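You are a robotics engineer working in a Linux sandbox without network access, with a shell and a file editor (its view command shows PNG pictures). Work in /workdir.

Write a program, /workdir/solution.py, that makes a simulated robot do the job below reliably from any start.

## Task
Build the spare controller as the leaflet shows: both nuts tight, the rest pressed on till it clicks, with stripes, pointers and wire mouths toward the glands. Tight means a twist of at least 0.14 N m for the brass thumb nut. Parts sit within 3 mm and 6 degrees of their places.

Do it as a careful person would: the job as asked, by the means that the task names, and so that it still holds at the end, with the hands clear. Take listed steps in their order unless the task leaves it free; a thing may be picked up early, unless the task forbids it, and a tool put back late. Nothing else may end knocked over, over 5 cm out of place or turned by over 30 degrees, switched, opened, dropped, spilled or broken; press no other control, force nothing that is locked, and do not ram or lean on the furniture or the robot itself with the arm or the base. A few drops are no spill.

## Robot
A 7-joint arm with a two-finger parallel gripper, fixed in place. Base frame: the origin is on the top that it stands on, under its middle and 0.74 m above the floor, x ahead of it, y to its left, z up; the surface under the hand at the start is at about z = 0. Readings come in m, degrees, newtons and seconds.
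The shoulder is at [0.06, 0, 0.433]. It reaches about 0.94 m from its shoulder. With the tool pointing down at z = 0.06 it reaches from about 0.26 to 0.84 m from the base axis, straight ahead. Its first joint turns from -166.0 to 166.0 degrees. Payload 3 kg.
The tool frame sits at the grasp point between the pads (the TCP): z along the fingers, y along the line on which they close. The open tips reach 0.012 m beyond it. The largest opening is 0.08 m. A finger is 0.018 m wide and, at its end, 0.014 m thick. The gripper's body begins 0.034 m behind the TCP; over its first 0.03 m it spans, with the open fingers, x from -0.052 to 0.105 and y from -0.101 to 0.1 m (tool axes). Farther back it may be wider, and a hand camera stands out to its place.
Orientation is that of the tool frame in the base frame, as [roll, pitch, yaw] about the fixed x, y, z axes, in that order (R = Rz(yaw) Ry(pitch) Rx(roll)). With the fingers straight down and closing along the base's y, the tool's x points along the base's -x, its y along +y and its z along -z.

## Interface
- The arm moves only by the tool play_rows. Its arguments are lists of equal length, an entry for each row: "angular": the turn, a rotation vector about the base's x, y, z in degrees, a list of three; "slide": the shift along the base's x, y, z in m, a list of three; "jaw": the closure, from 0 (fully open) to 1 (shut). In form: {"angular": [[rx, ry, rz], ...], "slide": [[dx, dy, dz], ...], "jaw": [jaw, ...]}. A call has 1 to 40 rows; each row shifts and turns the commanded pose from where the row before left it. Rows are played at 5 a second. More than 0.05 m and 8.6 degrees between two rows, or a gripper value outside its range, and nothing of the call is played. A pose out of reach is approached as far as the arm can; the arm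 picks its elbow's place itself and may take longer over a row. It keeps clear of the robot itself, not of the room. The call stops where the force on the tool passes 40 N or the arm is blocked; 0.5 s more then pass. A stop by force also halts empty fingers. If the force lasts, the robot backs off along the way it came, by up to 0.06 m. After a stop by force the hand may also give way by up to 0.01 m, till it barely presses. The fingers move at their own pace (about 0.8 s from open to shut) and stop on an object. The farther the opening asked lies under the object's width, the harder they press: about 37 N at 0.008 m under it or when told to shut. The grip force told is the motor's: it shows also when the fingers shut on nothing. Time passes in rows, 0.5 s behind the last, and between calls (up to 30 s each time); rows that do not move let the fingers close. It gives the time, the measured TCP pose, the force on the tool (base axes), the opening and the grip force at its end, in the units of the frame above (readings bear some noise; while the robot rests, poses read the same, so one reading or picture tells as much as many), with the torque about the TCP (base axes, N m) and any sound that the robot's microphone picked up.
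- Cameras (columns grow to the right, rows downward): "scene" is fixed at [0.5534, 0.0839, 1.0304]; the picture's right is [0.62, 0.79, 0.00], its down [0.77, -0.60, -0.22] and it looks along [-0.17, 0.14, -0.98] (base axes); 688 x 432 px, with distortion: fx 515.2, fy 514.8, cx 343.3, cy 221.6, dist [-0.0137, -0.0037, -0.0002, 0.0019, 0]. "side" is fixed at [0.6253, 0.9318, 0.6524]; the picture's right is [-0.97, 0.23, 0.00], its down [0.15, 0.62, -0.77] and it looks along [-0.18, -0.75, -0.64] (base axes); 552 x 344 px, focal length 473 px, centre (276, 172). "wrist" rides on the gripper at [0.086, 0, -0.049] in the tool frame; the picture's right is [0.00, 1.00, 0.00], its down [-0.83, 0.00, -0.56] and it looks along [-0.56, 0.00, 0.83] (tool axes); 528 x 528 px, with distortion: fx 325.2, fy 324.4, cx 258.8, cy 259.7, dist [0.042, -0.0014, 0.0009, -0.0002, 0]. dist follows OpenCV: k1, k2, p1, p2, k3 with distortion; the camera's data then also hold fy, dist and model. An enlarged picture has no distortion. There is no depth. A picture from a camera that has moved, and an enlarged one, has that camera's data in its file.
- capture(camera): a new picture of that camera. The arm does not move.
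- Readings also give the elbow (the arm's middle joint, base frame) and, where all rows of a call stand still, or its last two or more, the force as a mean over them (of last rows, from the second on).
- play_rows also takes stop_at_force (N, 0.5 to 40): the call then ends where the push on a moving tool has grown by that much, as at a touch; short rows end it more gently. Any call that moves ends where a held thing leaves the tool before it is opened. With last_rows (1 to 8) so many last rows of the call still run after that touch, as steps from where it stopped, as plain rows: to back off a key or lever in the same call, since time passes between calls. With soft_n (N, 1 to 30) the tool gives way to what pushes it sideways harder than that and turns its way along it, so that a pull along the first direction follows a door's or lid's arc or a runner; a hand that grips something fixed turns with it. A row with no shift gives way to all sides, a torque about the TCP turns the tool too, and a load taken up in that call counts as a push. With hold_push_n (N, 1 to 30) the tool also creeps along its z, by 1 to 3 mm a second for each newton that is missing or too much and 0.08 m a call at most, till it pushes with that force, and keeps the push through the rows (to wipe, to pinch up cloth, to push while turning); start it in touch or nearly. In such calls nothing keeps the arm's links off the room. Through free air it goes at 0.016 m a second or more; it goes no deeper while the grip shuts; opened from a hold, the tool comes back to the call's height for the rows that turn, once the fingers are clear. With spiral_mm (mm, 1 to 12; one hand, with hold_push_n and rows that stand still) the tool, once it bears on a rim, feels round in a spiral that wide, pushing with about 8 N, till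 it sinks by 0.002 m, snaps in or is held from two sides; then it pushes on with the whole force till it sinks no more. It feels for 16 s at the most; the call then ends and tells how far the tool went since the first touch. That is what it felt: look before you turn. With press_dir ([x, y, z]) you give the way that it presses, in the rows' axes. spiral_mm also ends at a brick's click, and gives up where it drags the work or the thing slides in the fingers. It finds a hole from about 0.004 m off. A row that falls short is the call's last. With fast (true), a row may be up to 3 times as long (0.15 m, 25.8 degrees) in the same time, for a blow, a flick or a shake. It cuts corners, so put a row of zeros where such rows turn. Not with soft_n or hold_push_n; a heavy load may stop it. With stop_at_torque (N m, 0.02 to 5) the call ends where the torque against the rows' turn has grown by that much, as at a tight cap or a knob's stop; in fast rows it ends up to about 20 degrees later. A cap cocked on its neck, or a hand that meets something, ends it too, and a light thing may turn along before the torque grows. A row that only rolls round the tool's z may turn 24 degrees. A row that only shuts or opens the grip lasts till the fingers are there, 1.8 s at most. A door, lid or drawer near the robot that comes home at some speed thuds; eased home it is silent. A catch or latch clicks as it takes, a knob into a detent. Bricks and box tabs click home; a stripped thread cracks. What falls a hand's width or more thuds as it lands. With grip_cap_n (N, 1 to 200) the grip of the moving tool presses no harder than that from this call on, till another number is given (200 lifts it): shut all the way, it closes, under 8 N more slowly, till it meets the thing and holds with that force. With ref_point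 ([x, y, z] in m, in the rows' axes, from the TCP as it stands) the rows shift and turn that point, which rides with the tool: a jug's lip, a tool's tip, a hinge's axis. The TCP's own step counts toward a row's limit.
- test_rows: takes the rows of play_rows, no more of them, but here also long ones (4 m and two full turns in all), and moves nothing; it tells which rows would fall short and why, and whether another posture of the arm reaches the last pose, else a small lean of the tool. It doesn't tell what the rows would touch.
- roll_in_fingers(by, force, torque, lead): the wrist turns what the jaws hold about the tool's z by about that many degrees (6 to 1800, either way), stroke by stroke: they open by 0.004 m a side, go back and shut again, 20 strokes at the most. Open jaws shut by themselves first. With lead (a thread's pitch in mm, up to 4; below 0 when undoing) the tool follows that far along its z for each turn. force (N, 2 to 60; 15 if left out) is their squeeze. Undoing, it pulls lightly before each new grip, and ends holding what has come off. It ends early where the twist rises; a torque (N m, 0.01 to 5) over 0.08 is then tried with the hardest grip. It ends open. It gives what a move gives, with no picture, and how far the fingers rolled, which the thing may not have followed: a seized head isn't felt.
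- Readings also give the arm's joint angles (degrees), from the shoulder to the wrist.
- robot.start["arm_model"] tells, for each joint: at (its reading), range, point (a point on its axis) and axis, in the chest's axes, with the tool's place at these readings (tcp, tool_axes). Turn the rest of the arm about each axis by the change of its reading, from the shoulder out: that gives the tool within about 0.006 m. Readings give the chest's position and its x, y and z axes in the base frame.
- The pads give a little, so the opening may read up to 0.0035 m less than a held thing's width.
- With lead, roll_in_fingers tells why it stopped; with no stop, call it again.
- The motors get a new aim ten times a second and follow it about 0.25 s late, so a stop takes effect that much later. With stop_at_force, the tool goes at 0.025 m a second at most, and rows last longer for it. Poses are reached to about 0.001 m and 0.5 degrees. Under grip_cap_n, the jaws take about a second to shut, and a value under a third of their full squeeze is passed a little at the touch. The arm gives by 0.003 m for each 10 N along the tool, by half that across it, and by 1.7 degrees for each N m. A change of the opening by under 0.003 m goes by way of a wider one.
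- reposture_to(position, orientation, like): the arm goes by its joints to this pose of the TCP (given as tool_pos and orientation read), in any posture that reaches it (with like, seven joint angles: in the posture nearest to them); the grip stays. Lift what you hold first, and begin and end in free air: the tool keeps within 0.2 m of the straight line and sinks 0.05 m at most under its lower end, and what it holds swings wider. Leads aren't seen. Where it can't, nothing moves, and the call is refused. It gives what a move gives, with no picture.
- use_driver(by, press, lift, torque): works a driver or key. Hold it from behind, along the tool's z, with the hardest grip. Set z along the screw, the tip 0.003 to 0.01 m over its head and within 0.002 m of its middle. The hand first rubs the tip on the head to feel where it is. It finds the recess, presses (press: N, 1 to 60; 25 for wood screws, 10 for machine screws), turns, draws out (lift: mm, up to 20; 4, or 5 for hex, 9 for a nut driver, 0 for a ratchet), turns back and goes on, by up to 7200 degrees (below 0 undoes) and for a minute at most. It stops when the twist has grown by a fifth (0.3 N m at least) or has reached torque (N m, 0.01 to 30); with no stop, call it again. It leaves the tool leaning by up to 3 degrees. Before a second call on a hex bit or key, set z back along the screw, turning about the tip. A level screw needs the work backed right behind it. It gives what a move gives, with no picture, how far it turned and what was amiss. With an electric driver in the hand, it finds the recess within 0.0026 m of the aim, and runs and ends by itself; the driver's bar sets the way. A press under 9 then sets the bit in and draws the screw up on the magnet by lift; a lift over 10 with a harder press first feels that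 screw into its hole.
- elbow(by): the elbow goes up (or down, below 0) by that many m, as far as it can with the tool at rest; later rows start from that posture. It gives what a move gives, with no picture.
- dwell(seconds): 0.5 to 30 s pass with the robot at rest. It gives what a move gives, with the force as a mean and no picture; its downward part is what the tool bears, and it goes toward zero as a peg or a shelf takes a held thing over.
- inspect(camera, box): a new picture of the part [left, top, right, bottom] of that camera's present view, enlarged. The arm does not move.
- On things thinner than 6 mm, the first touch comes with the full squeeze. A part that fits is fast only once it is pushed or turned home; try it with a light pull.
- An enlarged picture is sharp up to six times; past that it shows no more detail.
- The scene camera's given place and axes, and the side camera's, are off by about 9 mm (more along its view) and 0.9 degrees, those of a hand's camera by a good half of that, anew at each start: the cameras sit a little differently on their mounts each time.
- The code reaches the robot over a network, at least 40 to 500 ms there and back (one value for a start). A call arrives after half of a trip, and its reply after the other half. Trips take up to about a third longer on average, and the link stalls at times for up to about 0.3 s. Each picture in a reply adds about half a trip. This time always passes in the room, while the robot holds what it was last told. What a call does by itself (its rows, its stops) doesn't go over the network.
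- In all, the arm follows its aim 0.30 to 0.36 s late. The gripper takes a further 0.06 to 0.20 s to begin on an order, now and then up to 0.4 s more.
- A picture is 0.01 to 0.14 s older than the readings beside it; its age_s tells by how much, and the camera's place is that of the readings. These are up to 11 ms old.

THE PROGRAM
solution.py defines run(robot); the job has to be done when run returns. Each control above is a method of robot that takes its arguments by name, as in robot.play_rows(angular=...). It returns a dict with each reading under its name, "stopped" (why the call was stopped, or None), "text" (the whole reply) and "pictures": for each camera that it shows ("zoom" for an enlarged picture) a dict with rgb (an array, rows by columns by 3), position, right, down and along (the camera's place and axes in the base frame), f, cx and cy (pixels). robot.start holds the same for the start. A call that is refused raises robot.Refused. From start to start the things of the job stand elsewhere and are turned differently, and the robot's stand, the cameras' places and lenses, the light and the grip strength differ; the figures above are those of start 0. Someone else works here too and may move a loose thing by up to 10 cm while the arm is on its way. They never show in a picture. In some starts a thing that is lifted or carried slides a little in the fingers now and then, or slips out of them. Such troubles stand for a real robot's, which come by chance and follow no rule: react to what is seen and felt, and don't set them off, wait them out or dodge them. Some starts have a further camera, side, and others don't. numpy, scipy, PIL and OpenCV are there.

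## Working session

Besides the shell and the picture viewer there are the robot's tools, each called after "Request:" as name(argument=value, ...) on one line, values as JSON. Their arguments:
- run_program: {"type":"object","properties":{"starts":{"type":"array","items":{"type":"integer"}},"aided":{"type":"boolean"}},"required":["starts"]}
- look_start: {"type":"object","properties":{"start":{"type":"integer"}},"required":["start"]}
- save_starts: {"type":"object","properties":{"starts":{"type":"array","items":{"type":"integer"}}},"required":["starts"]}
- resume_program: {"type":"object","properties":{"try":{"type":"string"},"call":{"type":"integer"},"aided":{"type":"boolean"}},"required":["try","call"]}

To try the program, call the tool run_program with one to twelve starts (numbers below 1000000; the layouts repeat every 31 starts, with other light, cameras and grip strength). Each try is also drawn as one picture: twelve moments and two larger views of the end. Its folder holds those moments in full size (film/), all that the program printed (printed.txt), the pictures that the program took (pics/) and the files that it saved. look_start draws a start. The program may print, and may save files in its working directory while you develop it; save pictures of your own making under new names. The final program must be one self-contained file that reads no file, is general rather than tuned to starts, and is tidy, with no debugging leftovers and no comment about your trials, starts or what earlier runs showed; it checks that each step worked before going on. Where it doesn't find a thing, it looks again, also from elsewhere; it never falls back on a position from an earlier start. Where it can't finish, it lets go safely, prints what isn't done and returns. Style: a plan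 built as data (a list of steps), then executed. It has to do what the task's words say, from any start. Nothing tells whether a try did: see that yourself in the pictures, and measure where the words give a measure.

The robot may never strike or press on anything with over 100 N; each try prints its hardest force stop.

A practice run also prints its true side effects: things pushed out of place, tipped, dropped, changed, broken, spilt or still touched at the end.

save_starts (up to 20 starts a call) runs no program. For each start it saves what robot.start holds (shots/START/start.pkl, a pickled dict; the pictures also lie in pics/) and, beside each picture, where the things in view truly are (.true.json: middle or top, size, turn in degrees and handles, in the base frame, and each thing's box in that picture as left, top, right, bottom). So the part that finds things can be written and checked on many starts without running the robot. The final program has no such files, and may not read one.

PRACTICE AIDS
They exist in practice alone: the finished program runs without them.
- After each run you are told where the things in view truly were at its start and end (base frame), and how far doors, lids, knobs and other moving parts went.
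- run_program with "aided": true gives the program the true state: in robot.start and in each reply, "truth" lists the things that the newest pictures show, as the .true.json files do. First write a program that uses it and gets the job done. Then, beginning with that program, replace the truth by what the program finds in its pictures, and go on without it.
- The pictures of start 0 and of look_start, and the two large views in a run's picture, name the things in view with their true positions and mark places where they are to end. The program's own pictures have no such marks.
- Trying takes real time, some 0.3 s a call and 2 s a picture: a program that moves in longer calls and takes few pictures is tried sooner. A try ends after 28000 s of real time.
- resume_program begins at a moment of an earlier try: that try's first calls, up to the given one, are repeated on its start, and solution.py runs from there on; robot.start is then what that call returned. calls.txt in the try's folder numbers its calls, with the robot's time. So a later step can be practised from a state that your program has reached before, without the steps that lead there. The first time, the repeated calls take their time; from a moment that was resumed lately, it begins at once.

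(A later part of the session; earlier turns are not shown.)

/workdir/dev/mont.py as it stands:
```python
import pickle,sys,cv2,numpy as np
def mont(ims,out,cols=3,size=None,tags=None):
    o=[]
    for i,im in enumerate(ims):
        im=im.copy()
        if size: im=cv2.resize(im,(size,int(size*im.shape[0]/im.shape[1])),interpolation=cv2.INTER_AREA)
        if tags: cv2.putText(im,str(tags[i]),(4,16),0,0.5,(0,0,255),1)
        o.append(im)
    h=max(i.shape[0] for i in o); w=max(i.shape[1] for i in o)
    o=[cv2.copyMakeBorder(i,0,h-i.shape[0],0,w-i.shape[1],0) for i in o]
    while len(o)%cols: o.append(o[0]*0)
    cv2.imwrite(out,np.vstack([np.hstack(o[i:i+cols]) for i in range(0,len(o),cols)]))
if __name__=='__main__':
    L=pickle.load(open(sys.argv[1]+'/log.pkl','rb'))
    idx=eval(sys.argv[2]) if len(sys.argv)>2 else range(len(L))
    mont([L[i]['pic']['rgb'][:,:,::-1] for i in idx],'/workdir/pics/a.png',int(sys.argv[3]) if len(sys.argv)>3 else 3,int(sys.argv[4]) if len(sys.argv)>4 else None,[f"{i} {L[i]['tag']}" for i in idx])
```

View /workdir/pics/a.png

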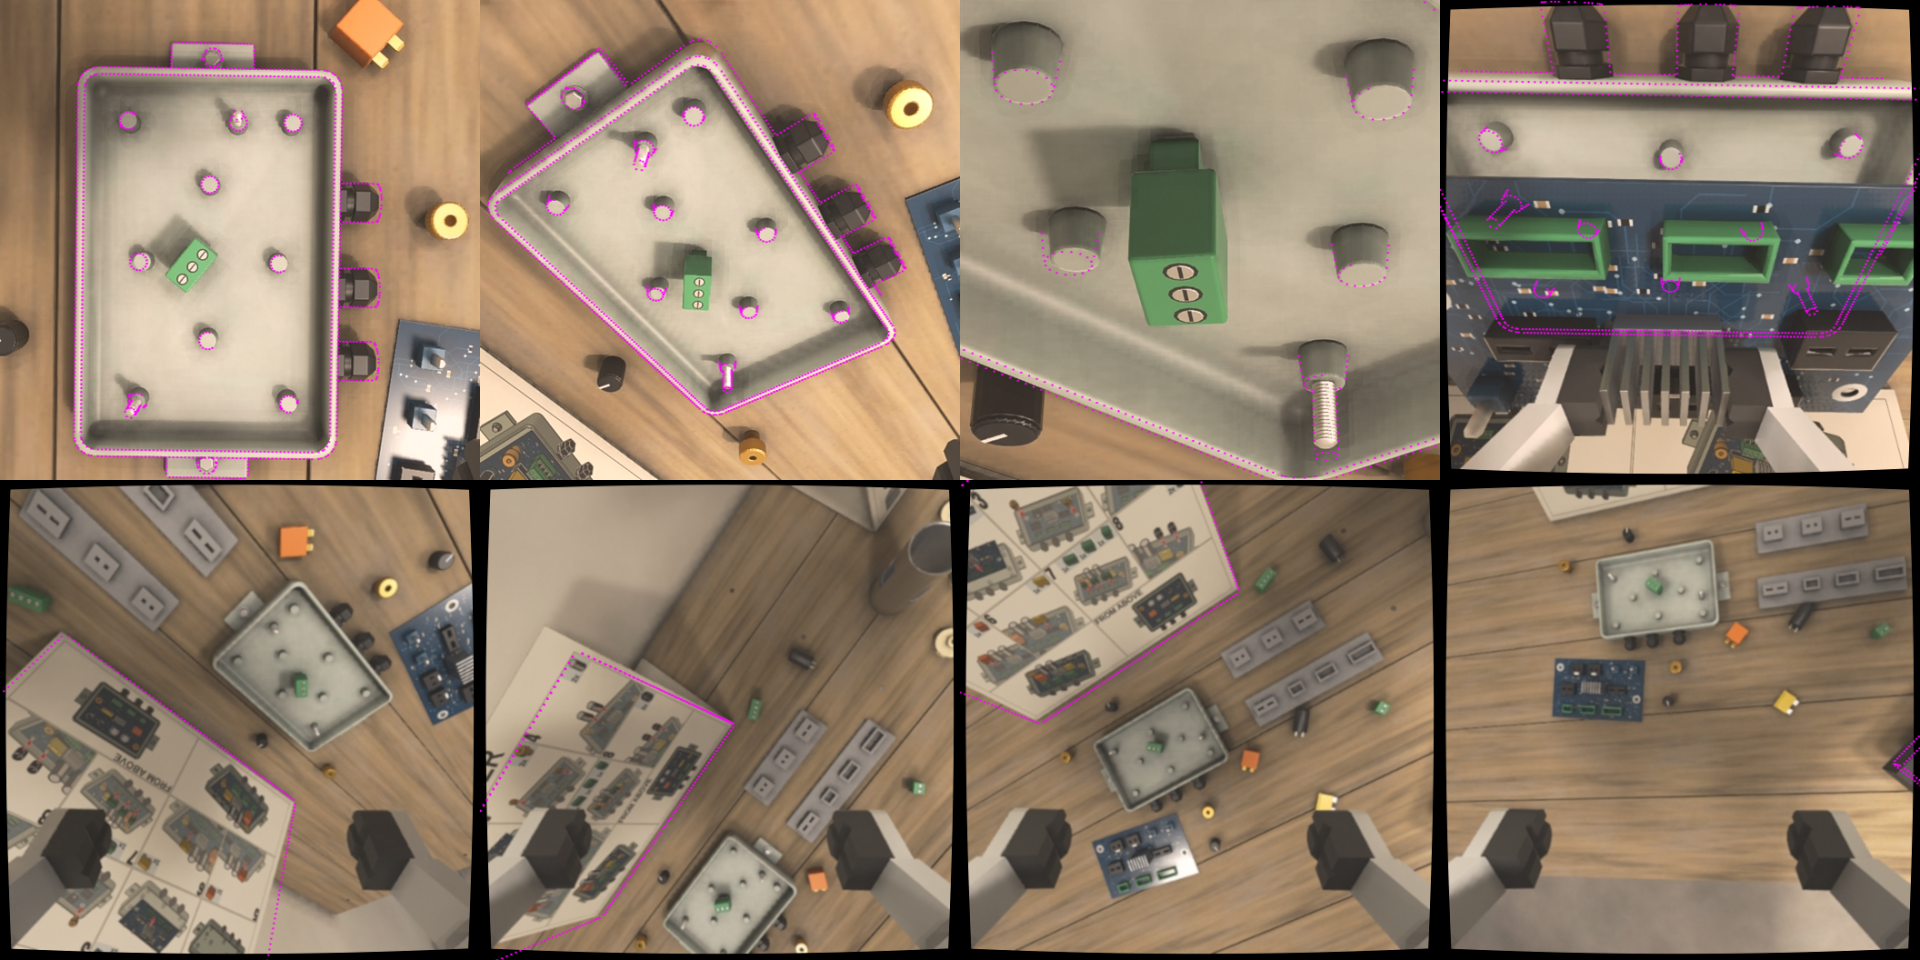

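```bash
cd /workdir; ls; ls src dev; cat src/01_geom.py src/02_models.py
```

```text
dev
mk
pics
runs
shots
solution.py
src
start0
tab.py
dev:
M0.npy
M0t.npy
ba.py
c1.py
k1.py
m1.py
m2.py
m3.py
m4.py
mont.py
mount0.npy
o1.py
s1.py
s2.py
t1.py
tools.py
x0.py
x1.py

src:
01_geom.py
02_models.py
03_view.py
05_kinematics.py
import functools
import itertools
from types import SimpleNamespace

import cv2
import numpy as np
from scipy.spatial.transform import Rotation

# ---------------------------------------------------------------- geometry
# Lengths are in mm and angles in degrees. A pose is a 4 x 4 matrix.

X, Y, Z = np.eye(3)


def unit(v):
    return v / np.maximum(np.linalg.norm(v, axis=-1, keepdims=True), 1e-12)


def shift(*xyz):
    pose = np.eye(4)
    pose[:3, 3] = np.hstack(xyz)
    return pose


def turn(rotvec):
    pose = np.eye(4)
    pose[:3, :3] = cv2.Rodrigues(np.radians(np.asarray(rotvec, float)))[0]
    return pose


def inverse(pose):
    return np.linalg.inv(pose)


def apply(pose, points):
    return np.asarray(points) @ pose[:3, :3].T + pose[:3, 3]


def nudged(pose, twist):
    """The pose shifted by twist[:3] and turned about its own origin by twist[3:]."""
    moved = turn(twist[3:]) @ pose
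    moved[:3, 3] = pose[:3, 3] + twist[:3]
    return moved


def twist_between(a, b):
    """The twist with which nudged() takes pose a to pose b."""
    rotvec = Rotation.from_matrix(b[:3, :3] @ a[:3, :3].T).as_rotvec(degrees=True)
    return np.r_[b[:3, 3] - a[:3, 3], rotvec]


def gap(a, b):
    """The distance and the angle between two poses."""
    twist = twist_between(a, b)
    return np.linalg.norm(twist[:3]), np.linalg.norm(twist[3:])


def angle(u, v):
    return np.degrees(np.arccos(np.clip(unit(u) @ unit(v), -1, 1)))


def heading(v):
    return np.degrees(np.arctan2(v[1], v[0]))


def flat(x, y, yaw, z=0.0):
    return shift(x, y, z) @ turn(Z * yaw)


class Solid:
    """A convex prism: an anticlockwise outline drawn from z0 to z1, then placed."""

    def __init__(self, outline, z0, z1, paint, place=None, taper=1.0, bevel=0.0):
        outline = np.asarray(outline, float)
        count, middle = len(outline), outline.mean(0)
        low = np.c_[outline, np.full(count, z0)]
        high = np.c_[middle + (outline - middle) * taper, np.full(count, z1)]
        self.corners = apply(np.eye(4) if place is None else place, np.r_[low, high])
        self.paint, self.bevel = paint, bevel
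        ring = [(i, (i + 1) % count) for i in range(count)]
        self.faces = [[i, j, j + count, i + count] for i, j in ring]
        self.faces += [list(range(count))[::-1], list(range(count, 2 * count))]
        a, b, c = (self.corners[[face[k] for face in self.faces]] for k in range(3))
        self.normals = unit(np.cross(b - a, c - b))
        self.offsets = (self.normals * a).sum(1)
        # Each edge: its two corners, then the two faces that meet in it.
        self.edges = np.array([edge for i, j in ring for edge in (
            (i, j, i, count), (i + count, j + count, i, count + 1), (j, j + count, i, j))])


def oblong(x, y, width, depth, radius=0.0):
    signs = np.array([(1, 1), (-1, 1), (-1, -1), (1, -1)])
    corners = (x, y) + signs * (width / 2 - radius, depth / 2 - radius)
    if not radius:
        return corners
    arcs = np.radians(90 * np.arange(4)[:, None] + np.linspace(0, 90, 5))
    return (corners[:, None] + radius * np.stack([np.cos(arcs), np.sin(arcs)], -1)).reshape(-1, 2)


def circle(x, y, diameter, sides=24):
    around = np.radians(np.arange(sides) * 360 / sides)
    return (x, y) + diameter / 2 * np.c_[np.cos(around), np.sin(around)]


def block(x, y, width, depth, z0, z1, paint, **more):
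    return Solid(oblong(x, y, width, depth), z0, z1, paint, **more)


def post(x, y, diameter, z0, z1, paint, sides=24, **more):
    return Solid(circle(x, y, diameter, sides), z0, z1, paint, **more)


def mark(outline, z, paint, place=None):
    """A flat patch on a face."""
    return Solid(outline, z - 0.01, z + 0.03, paint, place)


class Shape:
    """A thing made of solids, with sample points on its edges and faces, that far apart."""

    def __init__(self, solids, spacing=1.0):
        self.solids, self.spacing = solids, spacing
        self.corners = np.concatenate([s.corners for s in solids])
        self.low, self.high = self.corners.min(0), self.corners.max(0)
        self.middle = (self.low + self.high) / 2
        self.radius = np.linalg.norm(self.corners - self.middle, axis=1).max()

    def distance(self, points, most=1e3, paint=None):
        """A lower bound of each point's distance (in the shape's frame), told up to most."""
        distances = np.full(len(points), float(most))
        close = np.flatnonzero(np.abs(points - self.middle).max(1, initial=0) < self.radius + most)
        points = points[close]
        for solid in self.solids:
            if paint in (None, solid.paint):
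                boxed = (points > solid.corners.min(0) - most) & (points < solid.corners.max(0) + most)
                near = np.flatnonzero(boxed.all(1))
                outside = (points[near] @ solid.normals.T - solid.offsets).max(1)
                distances[close[near]] = np.minimum(distances[close[near]], outside)
        return distances

    def hides(self, points, eye):
        """Which of the points (in the shape's frame) it hides from the eye."""
        hidden = np.zeros(len(points), bool)
        rays = eye - points
        for solid in self.solids:
            room = solid.offsets - points @ solid.normals.T
            rate = rays @ solid.normals.T
            reached = room / np.where(np.abs(rate) < 1e-9, 1e-9, rate)
            enter = np.where(rate <= -1e-9, reached, 0).max(1)
            leave = np.where(rate > -1e-9, reached, 1).min(1)
            hidden |= (leave - enter) * np.linalg.norm(rays, axis=1) > 0.02
        return hidden

    def edges(self):
        """Samples along the edges, less those where two solids of one paint lie flush."""
        ends = np.concatenate([s.corners[s.edges[:, :2]] for s in self.solids])
        sides = np.concatenate([s.normals[s.edges[:, 2:]] for s in self.solids])
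        owners = [s for s in self.solids for _ in s.edges]
        lengths = np.linalg.norm(ends[:, 1] - ends[:, 0], axis=1)
        sharp = (sides[:, 0] * sides[:, 1]).sum(1) < 0.8
        counts = np.diff(np.round(np.r_[0, np.cumsum(lengths * (lengths > 0.1))] / self.spacing)).astype(int)
        edge = np.repeat(np.arange(len(counts)), counts)
        part_way = np.concatenate([(np.arange(n) + 1) / (n + 1) for n in counts])
        points = ends[edge, 0] + (ends[edge, 1] - ends[edge, 0]) * part_way[:, None]
        paints = np.array([s.paint for s in owners])[edge]
        keep = np.ones(len(edge), bool)
        for paint in set(paints):
            own = np.flatnonzero((paints == paint) & sharp[edge])
            a, b = 0.3 * sides[edge[own]].transpose(1, 0, 2)
            before, behind, beyond = (self.distance(points[own] + by, 1, paint) < 0 for by in (a - b, b - a, a + b))
            keep[own] = ~((before != behind) & ~beyond)
        edge = edge[keep]
        return SimpleNamespace(points=points[keep], tangents=unit(ends[edge, 1] - ends[edge, 0]), sides=sides[edge],
                               sharp=sharp[edge], bevels=np.array([s.bevel for s in owners])[edge])

    def edges_seen(self, eye):
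        """The visible edge samples: their places, their tangents and their ways across the view."""
        edges = self.edges
        sight = unit(eye - edges.points)
        facing = np.einsum("nkj,nj->nk", edges.sides, sight) > 0
        outline = facing[:, 0] != facing[:, 1]
        across = np.cross(edges.tangents, sight)
        seen = (outline | facing.all(1) & edges.sharp) & (np.linalg.norm(across, axis=1) > 0.25)
        points, outward, across = edges.points[seen], edges.sides[seen].sum(1), unit(across[seen])
        across *= np.where((across * outward).sum(1) < 0, -1, 1)[:, None]
        clear = ~self.hides(points + 0.12 * unit(outward), eye)
        rounding = np.where(outline[seen, None], across, unit(outward)) - outward
        points = points + (edges.bevels * edges.sharp)[seen, None] * rounding
        return points[clear], edges.tangents[seen][clear], across[clear]

    @functools.cache
    def skin(self, spacing):
        """Samples spread evenly over the open faces, with their normals and paints."""
        fans = [(s.corners[[face[0], b, c]], normal, s.paint) for s in self.solids
                for face, normal in zip(s.faces, s.normals) for b, c in zip(face[1:], face[2:])]
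        corners, normals, paints = map(np.array, zip(*fans))
        areas = np.linalg.norm(np.cross(corners[:, 1] - corners[:, 0], corners[:, 2] - corners[:, 0]), axis=1) / 2
        fan = np.searchsorted(np.cumsum(areas), np.arange(0.5 * spacing ** 2, areas.sum(), spacing ** 2))
        shares = np.arange(1, len(fan) + 1)[:, None] * (0.7548777, 0.5698403) % 1
        shares = np.where(shares.sum(1, keepdims=True) > 1, 1 - shares, shares)
        points = corners[fan, 0] + np.einsum("nk,nkj->nj", shares, corners[fan, 1:] - corners[fan, :1])
        free = self.distance(points + 0.015 * normals[fan], 1) > 0
        return SimpleNamespace(points=points[free], normals=normals[fan][free], paints=paints[fan][free])


# ---------------------------------------------------------------- the things of the job
# Case and board share a frame: x along the long side, the glands toward -y.
# A part's origin is where it bears on its seat, with z up and its marked side toward -y.

FRONT = turn(X * 90)  # stands an outline up, facing -y
PIN = 7.4  # the length of pins, blades and plug feet
RIM, WALL = 26.0, 65.0  # the case's height, and half its depth
POST = 16.0  # the board's level in the case
STUDS = ((-72, 36), (72, -14))
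SOCKET = 10.0  # the sockets' level on the board
WAY = 7.62  # the plugs' pitch


def pair(x, y, apart, width, depth, z, paint):
    return [mark(oblong(x + side * apart, y, width, depth), z, paint) for side in (-1, 1)]


def pins(apart, width, depth, paint):
    return [block(side * apart, 0, width, depth, -PIN, 0, paint) for side in (-1, 1)]


def case_solids():
    outer, inner = oblong(0, 0, 192, 2 * WALL, 10), oblong(0, 0, 185.2, 2 * WALL - 6.8, 6.6)
    solids = [Solid([outer[k - 1], outer[k], inner[k], inner[k - 1]], 0, RIM, "pale") for k in range(len(outer))]
    solids.append(Solid(inner, 0, 8, "pale"))
    for x, y in STUDS + ((-72, -42), (72, -42), (72, 42), (0, 36), (0, -36), (40, 0), (-40, 0)):
        solids.append(post(x, y, 11, 8, POST, "pale", 16, taper=0.8))
    solids += [post(x, y, 5, POST, 32.5, "steel", 12) for x, y in STUDS]
    for side in (-1, 1):
        solids += [block(106 * side, 0, 20, 44, 0, 4.6, "pale"), post(107 * side, 0, 10, 4.6, 9, "steel", 12)]
    return solids + [post(x, 13, 20, WALL, WALL + 21, "black", 12, place=FRONT) for x in (-50, -12, 32)]


def board_solids():
    solids = [block(0, 0, 166, 104, 0, 2, "blue")]
    for x, y in STUDS:
        solids += [mark(circle(x, y, 13.5), 2, "steel"), mark(circle(x, y, 6.6), 2.02, "any")]
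    for x in (-36, -4):
        solids += [block(x, 32.7, 22, 17.6, 2, SOCKET, "black"), mark(oblong(x, 25.3, 8.1, 2.7), SOCKET, "white")]
        solids += pair(x, 33, 5, 4.9, 4.9, SOCKET, "black")
    solids += [block(-52, -2.2, 25, 18.5, 2, SOCKET, "black")] + pair(-52, -2, 6, 8.7, 4.1, SOCKET, "black")
    solids += [block(38, -0.1, 30.6, 11.2, 2, SOCKET, "black")] + pair(38, 0, 8, 10.8, 4.2, SOCKET, "black")
    for x, ways in ((-50, 2), (-12, 3), (32, 4)):
        solids.append(block(x, -36, ways * WAY + 3.2, 13, 2, SOCKET, "green"))
        solids.append(mark(oblong(x, -36, ways * WAY - 0.6, 9.2), SOCKET, "any"))
    for x in (34, 66):
        solids += [block(x, 34, 12, 12, 2, 9.7, "blue"), post(x, 34, 5, 9.7, 20, "steel", 12)]
    return solids + [block(5 * fin, 1, 2, 18, 2, 26, "steel") for fin in range(-3, 4)]


def short_holder_solids():
    solids = [block(0, 0, 156, 48, 0, 5, "grey", bevel=1)]
    for x in (-55, 0):
        solids += [block(x, 0, 27, 22, 5, 14, "grey")] + pair(x, 0, 5, 4.2, 4.2, 14, "any")
    return solids + [block(55, 0, 30, 23, 5, 14, "grey")] + pair(55, 0, 6, 8.2, 3.5, 14, "any")


def long_holder_solids():
    solids = [block(0, 0, 204, 48, 0, 5, "grey", bevel=1), block(-78, 0, 35, 16, 5, 14, "grey")]
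    for x, ways in ((-25.75, 2), (22.5, 3), (78.5, 4)):
        solids += [block(x, 0, ways * WAY + 7.1, 17, 5, 14, "grey"), mark(oblong(x, 0, ways * WAY + 0.9, 10), 14, "any")]
    return solids + pair(-78, 0, 8, 10, 3.4, 14, "any")


def capacitor_solids():
    around = np.radians(np.arange(-112.5, -67, 15))
    arc = np.c_[np.cos(around), np.sin(around)]
    stripe = Solid(np.r_[11.05 * arc, 9.3 * arc[[-1, 0]]], 0.5, 34.04, "white", bevel=0.8)
    body = post(0, 0, 22, 0, 34, "black", bevel=1, place=turn(Z * 7.5))
    return [body, stripe, mark(circle(0, 0, 17.2), 34, "steel")] + pins(5, 1.8, 1.8, "steel")


def plug_solids(ways):
    solids = [block(0, 0, ways * WAY + 0.7, 14, 0, 17, "green", bevel=0.6),
              block(0, 0, ways * WAY - 1.2, 8, -PIN, 0, "green")]
    for x in (np.arange(ways) - (ways - 1) / 2) * WAY:
        solids += [mark(circle(x, 0.7, 5.4, 16), 17, "steel"), mark(oblong(x, 7.3, 5.1, 5.1), 7, "black", FRONT)]
    return solids


class Kind:
    """A sort of thing: its shape and chief paint, and for a part the size of its body.

    alike is the least turn about z after which it looks the same, if there is one."""

    def __init__(self, name, solids, paint, size=None, alike=360, is_round=False, spacing=0.8):
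        self.name, self.paint, self.size, self.alike, self.is_round = name, paint, size, alike, is_round
        self.shape = Shape(solids, spacing)


CASE = Kind("case", case_solids(), "pale", spacing=2.0)
BOARD = Kind("circuit board", board_solids(), "blue", spacing=1.5)
SHORT_HOLDER = Kind("short holder", short_holder_solids(), "grey", spacing=1.5)
LONG_HOLDER = Kind("long holder", long_holder_solids(), "grey", spacing=1.5)
LEAFLET = Kind("leaflet", [block(0, 145, 420, 290, -1, 0, "paper", place=turn(X * 66))], "paper", spacing=6.0)

CAPACITOR = Kind("capacitor", capacitor_solids(), "black", (22, 22, 34), is_round=True)
RELAY = Kind("relay", [block(0, 0, 24, 18, 0, 25, "orange", bevel=0.7)] + pins(6, 6, 1.4, "brass"),
             "orange", (24, 18, 25), alike=180)
FUSE = Kind("fuse", [block(0, 0, 28, 8.2, 0, 18, "yellow", bevel=0.6), block(0, 0, 29.2, 9.2, 18, 21, "yellow", bevel=0.5)]
            + pins(8, 8, 1.4, "steel"), "yellow", (29.2, 9.2, 21), alike=180)
PLUGS = {ways: Kind(f"{ways}-way plug", plug_solids(ways), "green", (ways * WAY + 0.7, 14, 17)) for ways in (2, 3, 4)}
KNOB = Kind("knob", [post(0, 0, 15, 0, 17, "black", bevel=0.8), mark(oblong(0, -3.5, 1.2, 7), 17, "white"),
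                     mark(oblong(0, 8.5, 1.2, 15), 7.5, "white", FRONT)], "black", (15, 15, 17), is_round=True, spacing=0.6)
NUT = Kind("thumb nut", [post(0, 0, 11.7, 0, 9, "brass"), post(0, 0, 19, 9, 19, "brass", bevel=0.7),
                         mark(circle(0, 0, 5.9), 19, "black")], "brass", (19, 19, 19), alike=0, is_round=True)
PARTS = (CAPACITOR, RELAY, FUSE, *PLUGS.values(), KNOB, NUT)
```

```bash
cd /workdir; cat src/03_view.py src/05_kinematics.py dev/tools.py dev/c1.py
```

```text
# ---------------------------------------------------------------- pictures and edge fitting

def camera_pose(picture):
    pose = shift(1000 * np.asarray(picture["position"]))
    axes = np.stack([picture[name] for name in ("right", "down", "along")], 1)
    pose[:3, :3] = Rotation.from_matrix(axes).as_matrix()
    return pose


class View:
    """One picture without distortion, from a camera on that mount of the tool."""

    def __init__(self, picture, tool, mount):
        self.rgb, self.focus = picture["rgb"], float(picture["f"])
        self.centre = np.array([picture["cx"], picture["cy"]], float)
        if "dist" in picture:
            ideal = np.array([[self.focus, 0, self.centre[0]], [0, self.focus, self.centre[1]], Z])
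            real = ideal.copy()
            real[1, 1] = picture.get("fy", self.focus)
            self.rgb = cv2.undistort(self.rgb, real, np.asarray(picture["dist"], float), None, ideal)
        self.tool, self.pose = tool, tool @ mount
        self.size = np.array(self.rgb.shape[1::-1])
        self.blurs = {}

    @property
    def eye(self):
        return self.pose[:3, 3]

    def project(self, points):
        seen = (points - self.eye) @ self.pose[:3, :3]
        return self.centre + self.focus * seen[..., :2] / np.maximum(seen[..., 2:], 1.0)

    def rays(self, pixels):
        pixels = (np.asarray(pixels, float) - self.centre) / self.focus
        return unit(np.concatenate([pixels, np.ones_like(pixels[..., :1])], -1) @ self.pose[:3, :3].T)

    def on_level(self, pixels, z):
        rays = self.rays(pixels)
        return self.eye + rays * (z - self.eye[2]) / np.minimum(rays[..., 2:], -1e-3)

    def shows(self, points, border=3):
        pixels = self.project(points)
        return ((pixels > border) & (pixels < self.size - 1 - border)).all(-1)

    def scale(self, point):
        """Pixels for each mm at that point."""
        return self.focus / max((point - self.eye) @ self.pose[:3, 2], 1.0)

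    def blurred(self, sigma):
        level = max(0, round(2 * np.log2(max(sigma, 0.1) / 0.7)))
        if level not in self.blurs:
            self.blurs[level] = cv2.GaussianBlur(self.rgb.astype(np.float32), (0, 0), 0.7 * 2 ** (level / 2))
        return self.blurs[level]


def sample(image, pixels):
    """The image's values at a two-dimensional array of pixel places."""
    return cv2.remap(image, pixels.astype(np.float32), None, cv2.INTER_LINEAR, borderMode=cv2.BORDER_REPLICATE)


class EdgeSearch:
    """The colour steps that a view shows beside the edges of a placed shape."""

    def __init__(self, view, shape, pose, reach, others=()):
        self.view = view
        points, tangents, across = shape.edges_seen(apply(inverse(pose), view.eye))
        world = apply(pose, points)
        keep = view.shows(world, 5)
        for other, place in others:
            back = inverse(place)
            keep &= ~other.hides(apply(back, world), apply(back, view.eye))
        self.points, world = points[keep], world[keep]
        self.across = across[keep] @ pose[:3, :3].T
        self.levels, self.strength = np.zeros((2, len(world), 1))
        if not len(world):
            return
        scale = view.scale(world.mean(0))
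        step = max(reach / 12, 0.7 / scale)
        count = int(np.ceil(reach / step)) + 2
        steps = step * np.arange(-count, count + 1)
        line = world[:, None] + self.across[:, None] * steps[:, None]
        along = (tangents[keep] @ pose[:3, :3].T)[:, None] * max(0.3, 1.5 / scale)
        image = view.blurred(0.6 * step * scale)
        colours = sum(sample(image, view.project(line + k * along)) for k in (-1, 0, 1)) / 3
        rise = np.linalg.norm(colours[:, 2:] - colours[:, :-2], axis=2)
        contrast = (rise / (colours[:, 1:-1].mean(2) + 40))[:, 1:-1]
        before, here, after = rise[:, :-2], rise[:, 1:-1], rise[:, 2:]
        peak = (here > before) & (here >= after) & view.shows(line[:, 2:-2])
        fraction = 0.5 * (before - after) / np.minimum(before - 2 * here + after, -1e-6)
        self.strength = peak * contrast ** 2 / (contrast ** 2 + 0.07 ** 2)
        self.strength *= np.sqrt(contrast / (contrast + 0.3))
        self.levels = (world * self.across).sum(1)[:, None] + steps[2:-2] + step * fraction * peak

    def match(self, world, width):
        """For each sample at its present place: the way to the best step, and its weight."""
        misses = self.levels - (world * self.across).sum(1)[:, None]
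        weights = self.strength / (1 + (misses / width) ** 2) ** 2
        best = np.arange(len(world)), weights.argmax(1)
        return misses[best], weights[best]

    def slopes(self, world, origin):
        """How the samples move across their edges under a twist about the origin."""
        return np.c_[self.across, np.radians(np.cross(world - origin, self.across))]


def fit_edges(shape, pose, views, reaches, spread=(5, 5, 5, 20, 20, 20), axes=None, others=()):
    """Refine a pose on the views' edges, within the spread (along the axes) of the guess.

    Returns the pose and the mean support of its edges."""
    axes = np.kron(np.eye(2), np.eye(3) if axes is None else axes)
    prior = axes @ np.diag(np.asarray(spread, float) ** -2) @ axes.T
    guess, support = pose, 0.0
    for reach in reaches:
        searches = [EdgeSearch(view, shape, pose, reach, others) for view in views]
        for width in reach * np.array([0.8, 0.6, 0.45, 0.35, 0.3]):
            normal, pull, supports = prior.copy(), prior @ twist_between(pose, guess), []
            for search in searches:
                world = apply(pose, search.points)
                misses, weights = search.match(world, width)
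                slopes = search.slopes(world, pose[:3, 3])
                normal += slopes.T * weights @ slopes / width ** 2
                pull += slopes.T @ (weights * misses) / width ** 2
                supports.append(weights)
            pose = nudged(pose, np.linalg.solve(normal, pull))
        support = np.concatenate(supports).sum() / max(1, sum(map(len, supports)))
    return pose, support


# ---------------------------------------------------------------- kinematics

def pose_of(reading):
    pose = shift(1000 * np.asarray(reading["tool_pos"]))
    pose[:3, :3] = Rotation.from_euler("xyz", reading["orientation"], degrees=True).as_matrix()
    return pose


def pointing_down(camera_side, tilt=0.0):
    """The tool with its camera toward that heading and raised by the tilt."""
    return turn(Z * camera_side) @ turn(X * 180) @ turn(Y * tilt)


class Kinematics:
    """The arm's joints and tool poses, for whole batches at a time."""

    SPARE = 6  # kept from the ends of each joint's range

    def __init__(self, start):
        model, chest = start["arm_model"], 1000 * np.asarray(start["chest position"])
        self.rest = np.asarray(model["at"], float)
        self.low, self.high = np.asarray(model["range"], float).T + [[self.SPARE], [-self.SPARE]]
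        self.points = 1000 * np.asarray(model["point"]) + chest
        self.axes = unit(np.asarray(model["axis"], float))
        self.tool = shift(1000 * np.asarray(model["tcp"]) + chest)
        self.tool[:3, :3] = Rotation.from_matrix(np.transpose(model["tool_axes"])).as_matrix()

    def forward(self, joints):
        """The tool's poses, and a point on and the way of each joint's axis."""
        chain = np.tile(np.eye(4), (len(joints), 1, 1))
        points, axes = [], []
        for point, axis, by in zip(self.points, self.axes, np.radians(joints - self.rest).T):
            points.append(chain[:, :3, :3] @ point + chain[:, :3, 3])
            axes.append(chain[:, :3, :3] @ axis)
            cross, by = np.cross(np.eye(3), axis), by[:, None, None]
            step = np.tile(np.eye(4), (len(joints), 1, 1))
            step[:, :3, :3] += np.sin(by) * cross + (1 - np.cos(by)) * (cross @ cross)
            step[:, :3, 3] = point - step[:, :3, :3] @ point
            chain = chain @ step
        return chain @ self.tool, np.stack(points, 1), np.stack(axes, 1)

    def follow(self, goals, joints, rounds=25):
        """Joints for the goals, found from those given, and whether each goal is reached."""
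        goals, joints = np.asarray(goals), np.array(joints, float)
        upright = np.array([0, 0, 0.05, 0, 0.015, 0, 0])
        for _ in range(rounds):
            tools, points, axes = self.forward(joints)
            turns = Rotation.from_matrix(goals[:, :3, :3] @ tools[:, :3, :3].transpose(0, 2, 1))
            errors = np.c_[goals[:, :3, 3] - tools[:, :3, 3], 5 * turns.as_rotvec(degrees=True)]
            slopes = np.concatenate([np.radians(np.cross(axes, tools[:, None, :3, 3] - points)), 5 * axes], 2)
            excess = joints - np.clip(joints, self.low, self.high)
            stiffness = upright ** 2 + 4.0 * (excess != 0) + 1e-3 + 2e-5 * (errors ** 2).sum(1, keepdims=True)
            normal = slopes @ slopes.transpose(0, 2, 1) + stiffness[:, None] * np.eye(7)
            pull = slopes @ errors[..., None] - (upright ** 2 * joints + 4.0 * excess)[..., None]
            step = np.linalg.solve(normal, pull)[..., 0]
            joints += step * np.minimum(1, 25 / np.abs(step).max(1, keepdims=True, initial=1e-9))
        return joints, (np.linalg.norm(errors, axis=1) < 1.0) & (np.abs(excess).max(1) < 2)

    def solve(self, goals):
        """A plain posture for each goal, and its strain (infinite if out of reach)."""
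        goals = np.asarray(goals)
        bearing = heading(goals[:, :3, 3].T)
        seeds = np.tile([0.0, 35, 0, 115, 0, 30, 0], (len(goals), 1))
        middle = (self.low[6] + self.high[6]) / 2
        seeds[:, 0] = bearing
        seeds[:, 6] = (bearing - heading(goals[:, :3, 0].T) - middle) % 360 - 180 + middle
        joints, reached = self.follow(goals, seeds)
        room = np.minimum(joints - self.low, self.high - joints)
        strain = np.maximum(0, 1 - room / 12).sum(1) + np.abs(joints[:, 2]) / 20 + np.abs(joints[:, 4]) / 90
        return joints, np.where(reached & (np.abs(joints[:, 2]) < 40), strain, np.inf)
import sys,glob,pickle,os
sys.path.insert(0,'/workdir/dev')
from mont import mont
def use(g,*pats):
    for f in sorted(glob.glob('/workdir/src/*.py')):
        if not pats or os.path.basename(f)[:2] in pats: exec(compile(open(f).read(),f,'exec'),g)
use(globals(),'01','02','03')
np.set_printoptions(precision=2,suppress=True,linewidth=200)
def load(r): return pickle.load(open(glob.glob(f'/workdir/runs/{r}*/log.pkl')[0],'rb'))
def draw(view,items,zoom=1,crop=None):
    im=cv2.resize(view.rgb[:,:,::-1],None,fx=zoom,fy=zoom,interpolation=cv2.INTER_CUBIC).copy()
    for shape,pose in items:
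        p,s,a=shape.edges_seen(apply(inverse(pose),view.eye))
        for u in (view.project(apply(pose,p))+.5)*zoom-.5:
            if abs(u).max()<5000: cv2.circle(im,tuple(int(round(x*8)) for x in u),4,(255,0,255),-1,cv2.LINE_AA,3)
    if crop:
        shape,pose=items[0]; c=(view.project(apply(pose,shape.middle))*zoom).astype(int); r=int(shape.radius*crop*view.scale(pose[:3,3])*zoom)
        im=cv2.getRectSubPix(im,(2*r,2*r),(float(c[0]),float(c[1])))
    return im
def measure(make,par,free,groups,reaches=(3,2,1.5,1,.7,.5),spacing=1.0,mount=None):
    """groups: list of [pose, views, spread]; fits the named dims"""
    par=dict(par); free=list(free); p0=np.array([par[k] for k in free],float); n=len(free); guess=[g[0] for g in groups]
    for reach in reaches:
        sh=Shape(make(par),spacing); D=[]; E0=ENDS(sh.solids); P=sh.edges.points; dv=E0[:,1]-E0[:,0]
        t=np.clip(np.einsum('nej,ej->ne',P[:,None]-E0[:,0],dv)/(dv**2).sum(1),0,1); eo=np.linalg.norm(E0[:,0]+t[...,None]*dv-P[:,None],axis=2).argmin(1); pw=t[np.arange(len(P)),eo]
        for k in free:
            d=(ENDS(make({**par,k:par[k]+.01}))-E0)[eo]/.01
            D.append(d[:,0]+(d[:,1]-d[:,0])*pw[:,None])
        D=np.array(D).reshape(n,-1,3); S=[[EdgeSearch(v,sh,g[0],reach) for v in g[1]] for g in groups]; dp=np.zeros(n); cur=np.array([par[k] for k in free],float)
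        from scipy.spatial import cKDTree
        tree=cKDTree(P)
        for ss in S:
            for s in ss: s.seen=tree.query(s.points)[1] if len(s.points) else np.zeros(0,int)
        nv=sum(len(s) for s in S); off=np.zeros((nv,3))
        for width in reach*np.array([.8,.6,.45,.35,.3]):
            m=n+6*len(groups)+3*nv; N=np.zeros((m,m)); b=np.zeros(m); N[:n,:n]=np.eye(n)/4; b[:n]=(p0-cur-dp)/4; W=[]; vi=0
            for gi,g in enumerate(groups):
                sl=slice(n+6*gi,n+6*gi+6); pr=np.diag(np.array(g[2],float)**-2); N[sl,sl]+=pr; b[sl]+=pr@twist_between(g[0],guess[gi])
                for s in S[gi]:
                    w=apply(g[0],s.points+np.einsum('k,knj->nj',dp,D[:,s.seen]))+off[vi]; mi,we=s.match(w,width)
                    J=np.zeros((len(w),m)); J[:,:n]=np.einsum('knj,nj->nk',D[:,s.seen]@g[0][:3,:3].T,s.across); J[:,sl]=s.slopes(w,g[0][:3,3])
                    o=n+6*len(groups)+3*vi; J[:,o:o+3]=s.across; k=len(w)*.02/width**2+1; N[o:o+3,o:o+3]+=np.eye(3)*k; b[o:o+3]-=off[vi]*k; vi+=1
                    N+=J.T*we@J/width**2; b+=J.T@(we*mi)/width**2; W.append(we)
            x=np.linalg.solve(N,b); dp+=x[:n]; off+=x[n+6*len(groups):].reshape(-1,3)
            for gi,g in enumerate(groups): g[0]=nudged(g[0],x[n+6*gi:n+6*gi+6])
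        for k,d in zip(free,dp): par[k]+=d
    sd=np.sqrt(np.diag(np.linalg.inv(N)))[:n]
    print(' '.join(f"{k}={par[k]:.2f}"+('?' if s>.1 else '') for k,s in zip(free,sd)),'support',np.concatenate(W).mean().round(2))
    for g in groups: print('   pose',g[0][:3,3],Rotation.from_matrix(g[0][:3,:3]).as_euler('xyz',degrees=True))
    return par
def calib(shape,pose,views,mount,reaches=(4,3,2,1.5,1,.7,.5),spread=(20,20,1e-3,1e-3,1e-3,10)):
    guess=pose
    for reach in reaches:
        for v in views: v.pose=v.tool@mount
        S=[EdgeSearch(v,shape,pose,reach) for v in views]
        for width in reach*np.array([.8,.6,.45,.35,.3]):
            N=np.diag(np.r_[spread,[10]*3,[2]*3].astype(float)**-2); b=N@np.r_[twist_between(pose,guess),twist_between(mount,NOM)]; W=[]
            for s in S:
                v=s.view; now=v.tool@mount; w=apply(v.pose@inverse(now)@pose,s.points); mi,we=s.match(w,width)
                J=np.c_[s.slopes(w,pose[:3,3]),-s.slopes(w,v.eye)@np.kron(np.eye(2),v.tool[:3,:3])]
                N+=J.T*we@J/width**2; b+=J.T@(we*mi)/width**2; W.append(we)
            x=np.linalg.solve(N,b); pose=nudged(pose,x[:6]); mount=nudged(mount,x[6:])
    for v in views: v.pose=v.tool@mount
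    print('mount',twist_between(NOM,mount),'pose',pose[:3,3],heading(pose[:3,0]),np.array([w.mean() for w in W]))
    return pose,mount

NOM=shift(86,0,-49)@turn(Y*-34.2)@turn(Z*90)
def TP(l):
    T=shift(l['p']*1000); T[:3,:3]=l['R']; return T
def VW(l,M): return View(l['pic'],TP(l),M)
def G(p): return type('g',(),p)
def ENDS(solids): return np.concatenate([s.corners[s.edges[:,:2]] for s in solids])
import pickle
def aimed(eye,target,side,mount):
    along=unit(target-eye); down=-turn(Z*side)[:3,0]; right=unit(np.cross(down,along))
    cam=shift(eye); cam[:3,:3]=np.c_[right,np.cross(along,right),along]
    return cam@inverse(mount)
def run(robot):
    s=robot.start; K=Kinematics(s); T=pose_of(s); M=inverse(T)@camera_pose(s['pictures']['wrist']); h0=heading(T[:3,3]); log=[]
    log.append(dict(tag='start',pic=s['pictures']['wrist'],p=T[:3,3]/1000,R=T[:3,:3],w=.08,truth=s.get('truth'),scene=s['pictures']['scene']))
    dz=(400-T[2,3])/4000
    robot.play_rows(angular=[[0,0,0]]*4,slide=[[0,0,dz]]*4,jaw=[0]*4)
    for h in h0+25*np.arange(-4,5):
        if not -105<h<105: continue
        R=turn(Z*h); G=aimed(apply(R,[440,0,480]),apply(R,[530,0,0]),h-90,M); j,st=K.solve([G])
        r=robot.reposture_to(position=(G[:3,3]/1000).tolist(),orientation=Rotation.from_matrix(G[:3,:3]).as_euler('xyz',degrees=True).tolist(),like=j[0].tolist())
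        if r['stopped']: print(r['stopped'])
        c=robot.capture(camera='wrist'); T=pose_of(r)
        log.append(dict(tag=f'{h:.0f}',pic=c['pictures']['wrist'],p=T[:3,3]/1000,R=T[:3,:3],w=.08,truth=c.get('truth')))
    print(np.round(j),np.round(r['joint angles']))
    pickle.dump(log,open('log.pkl','wb'))
```

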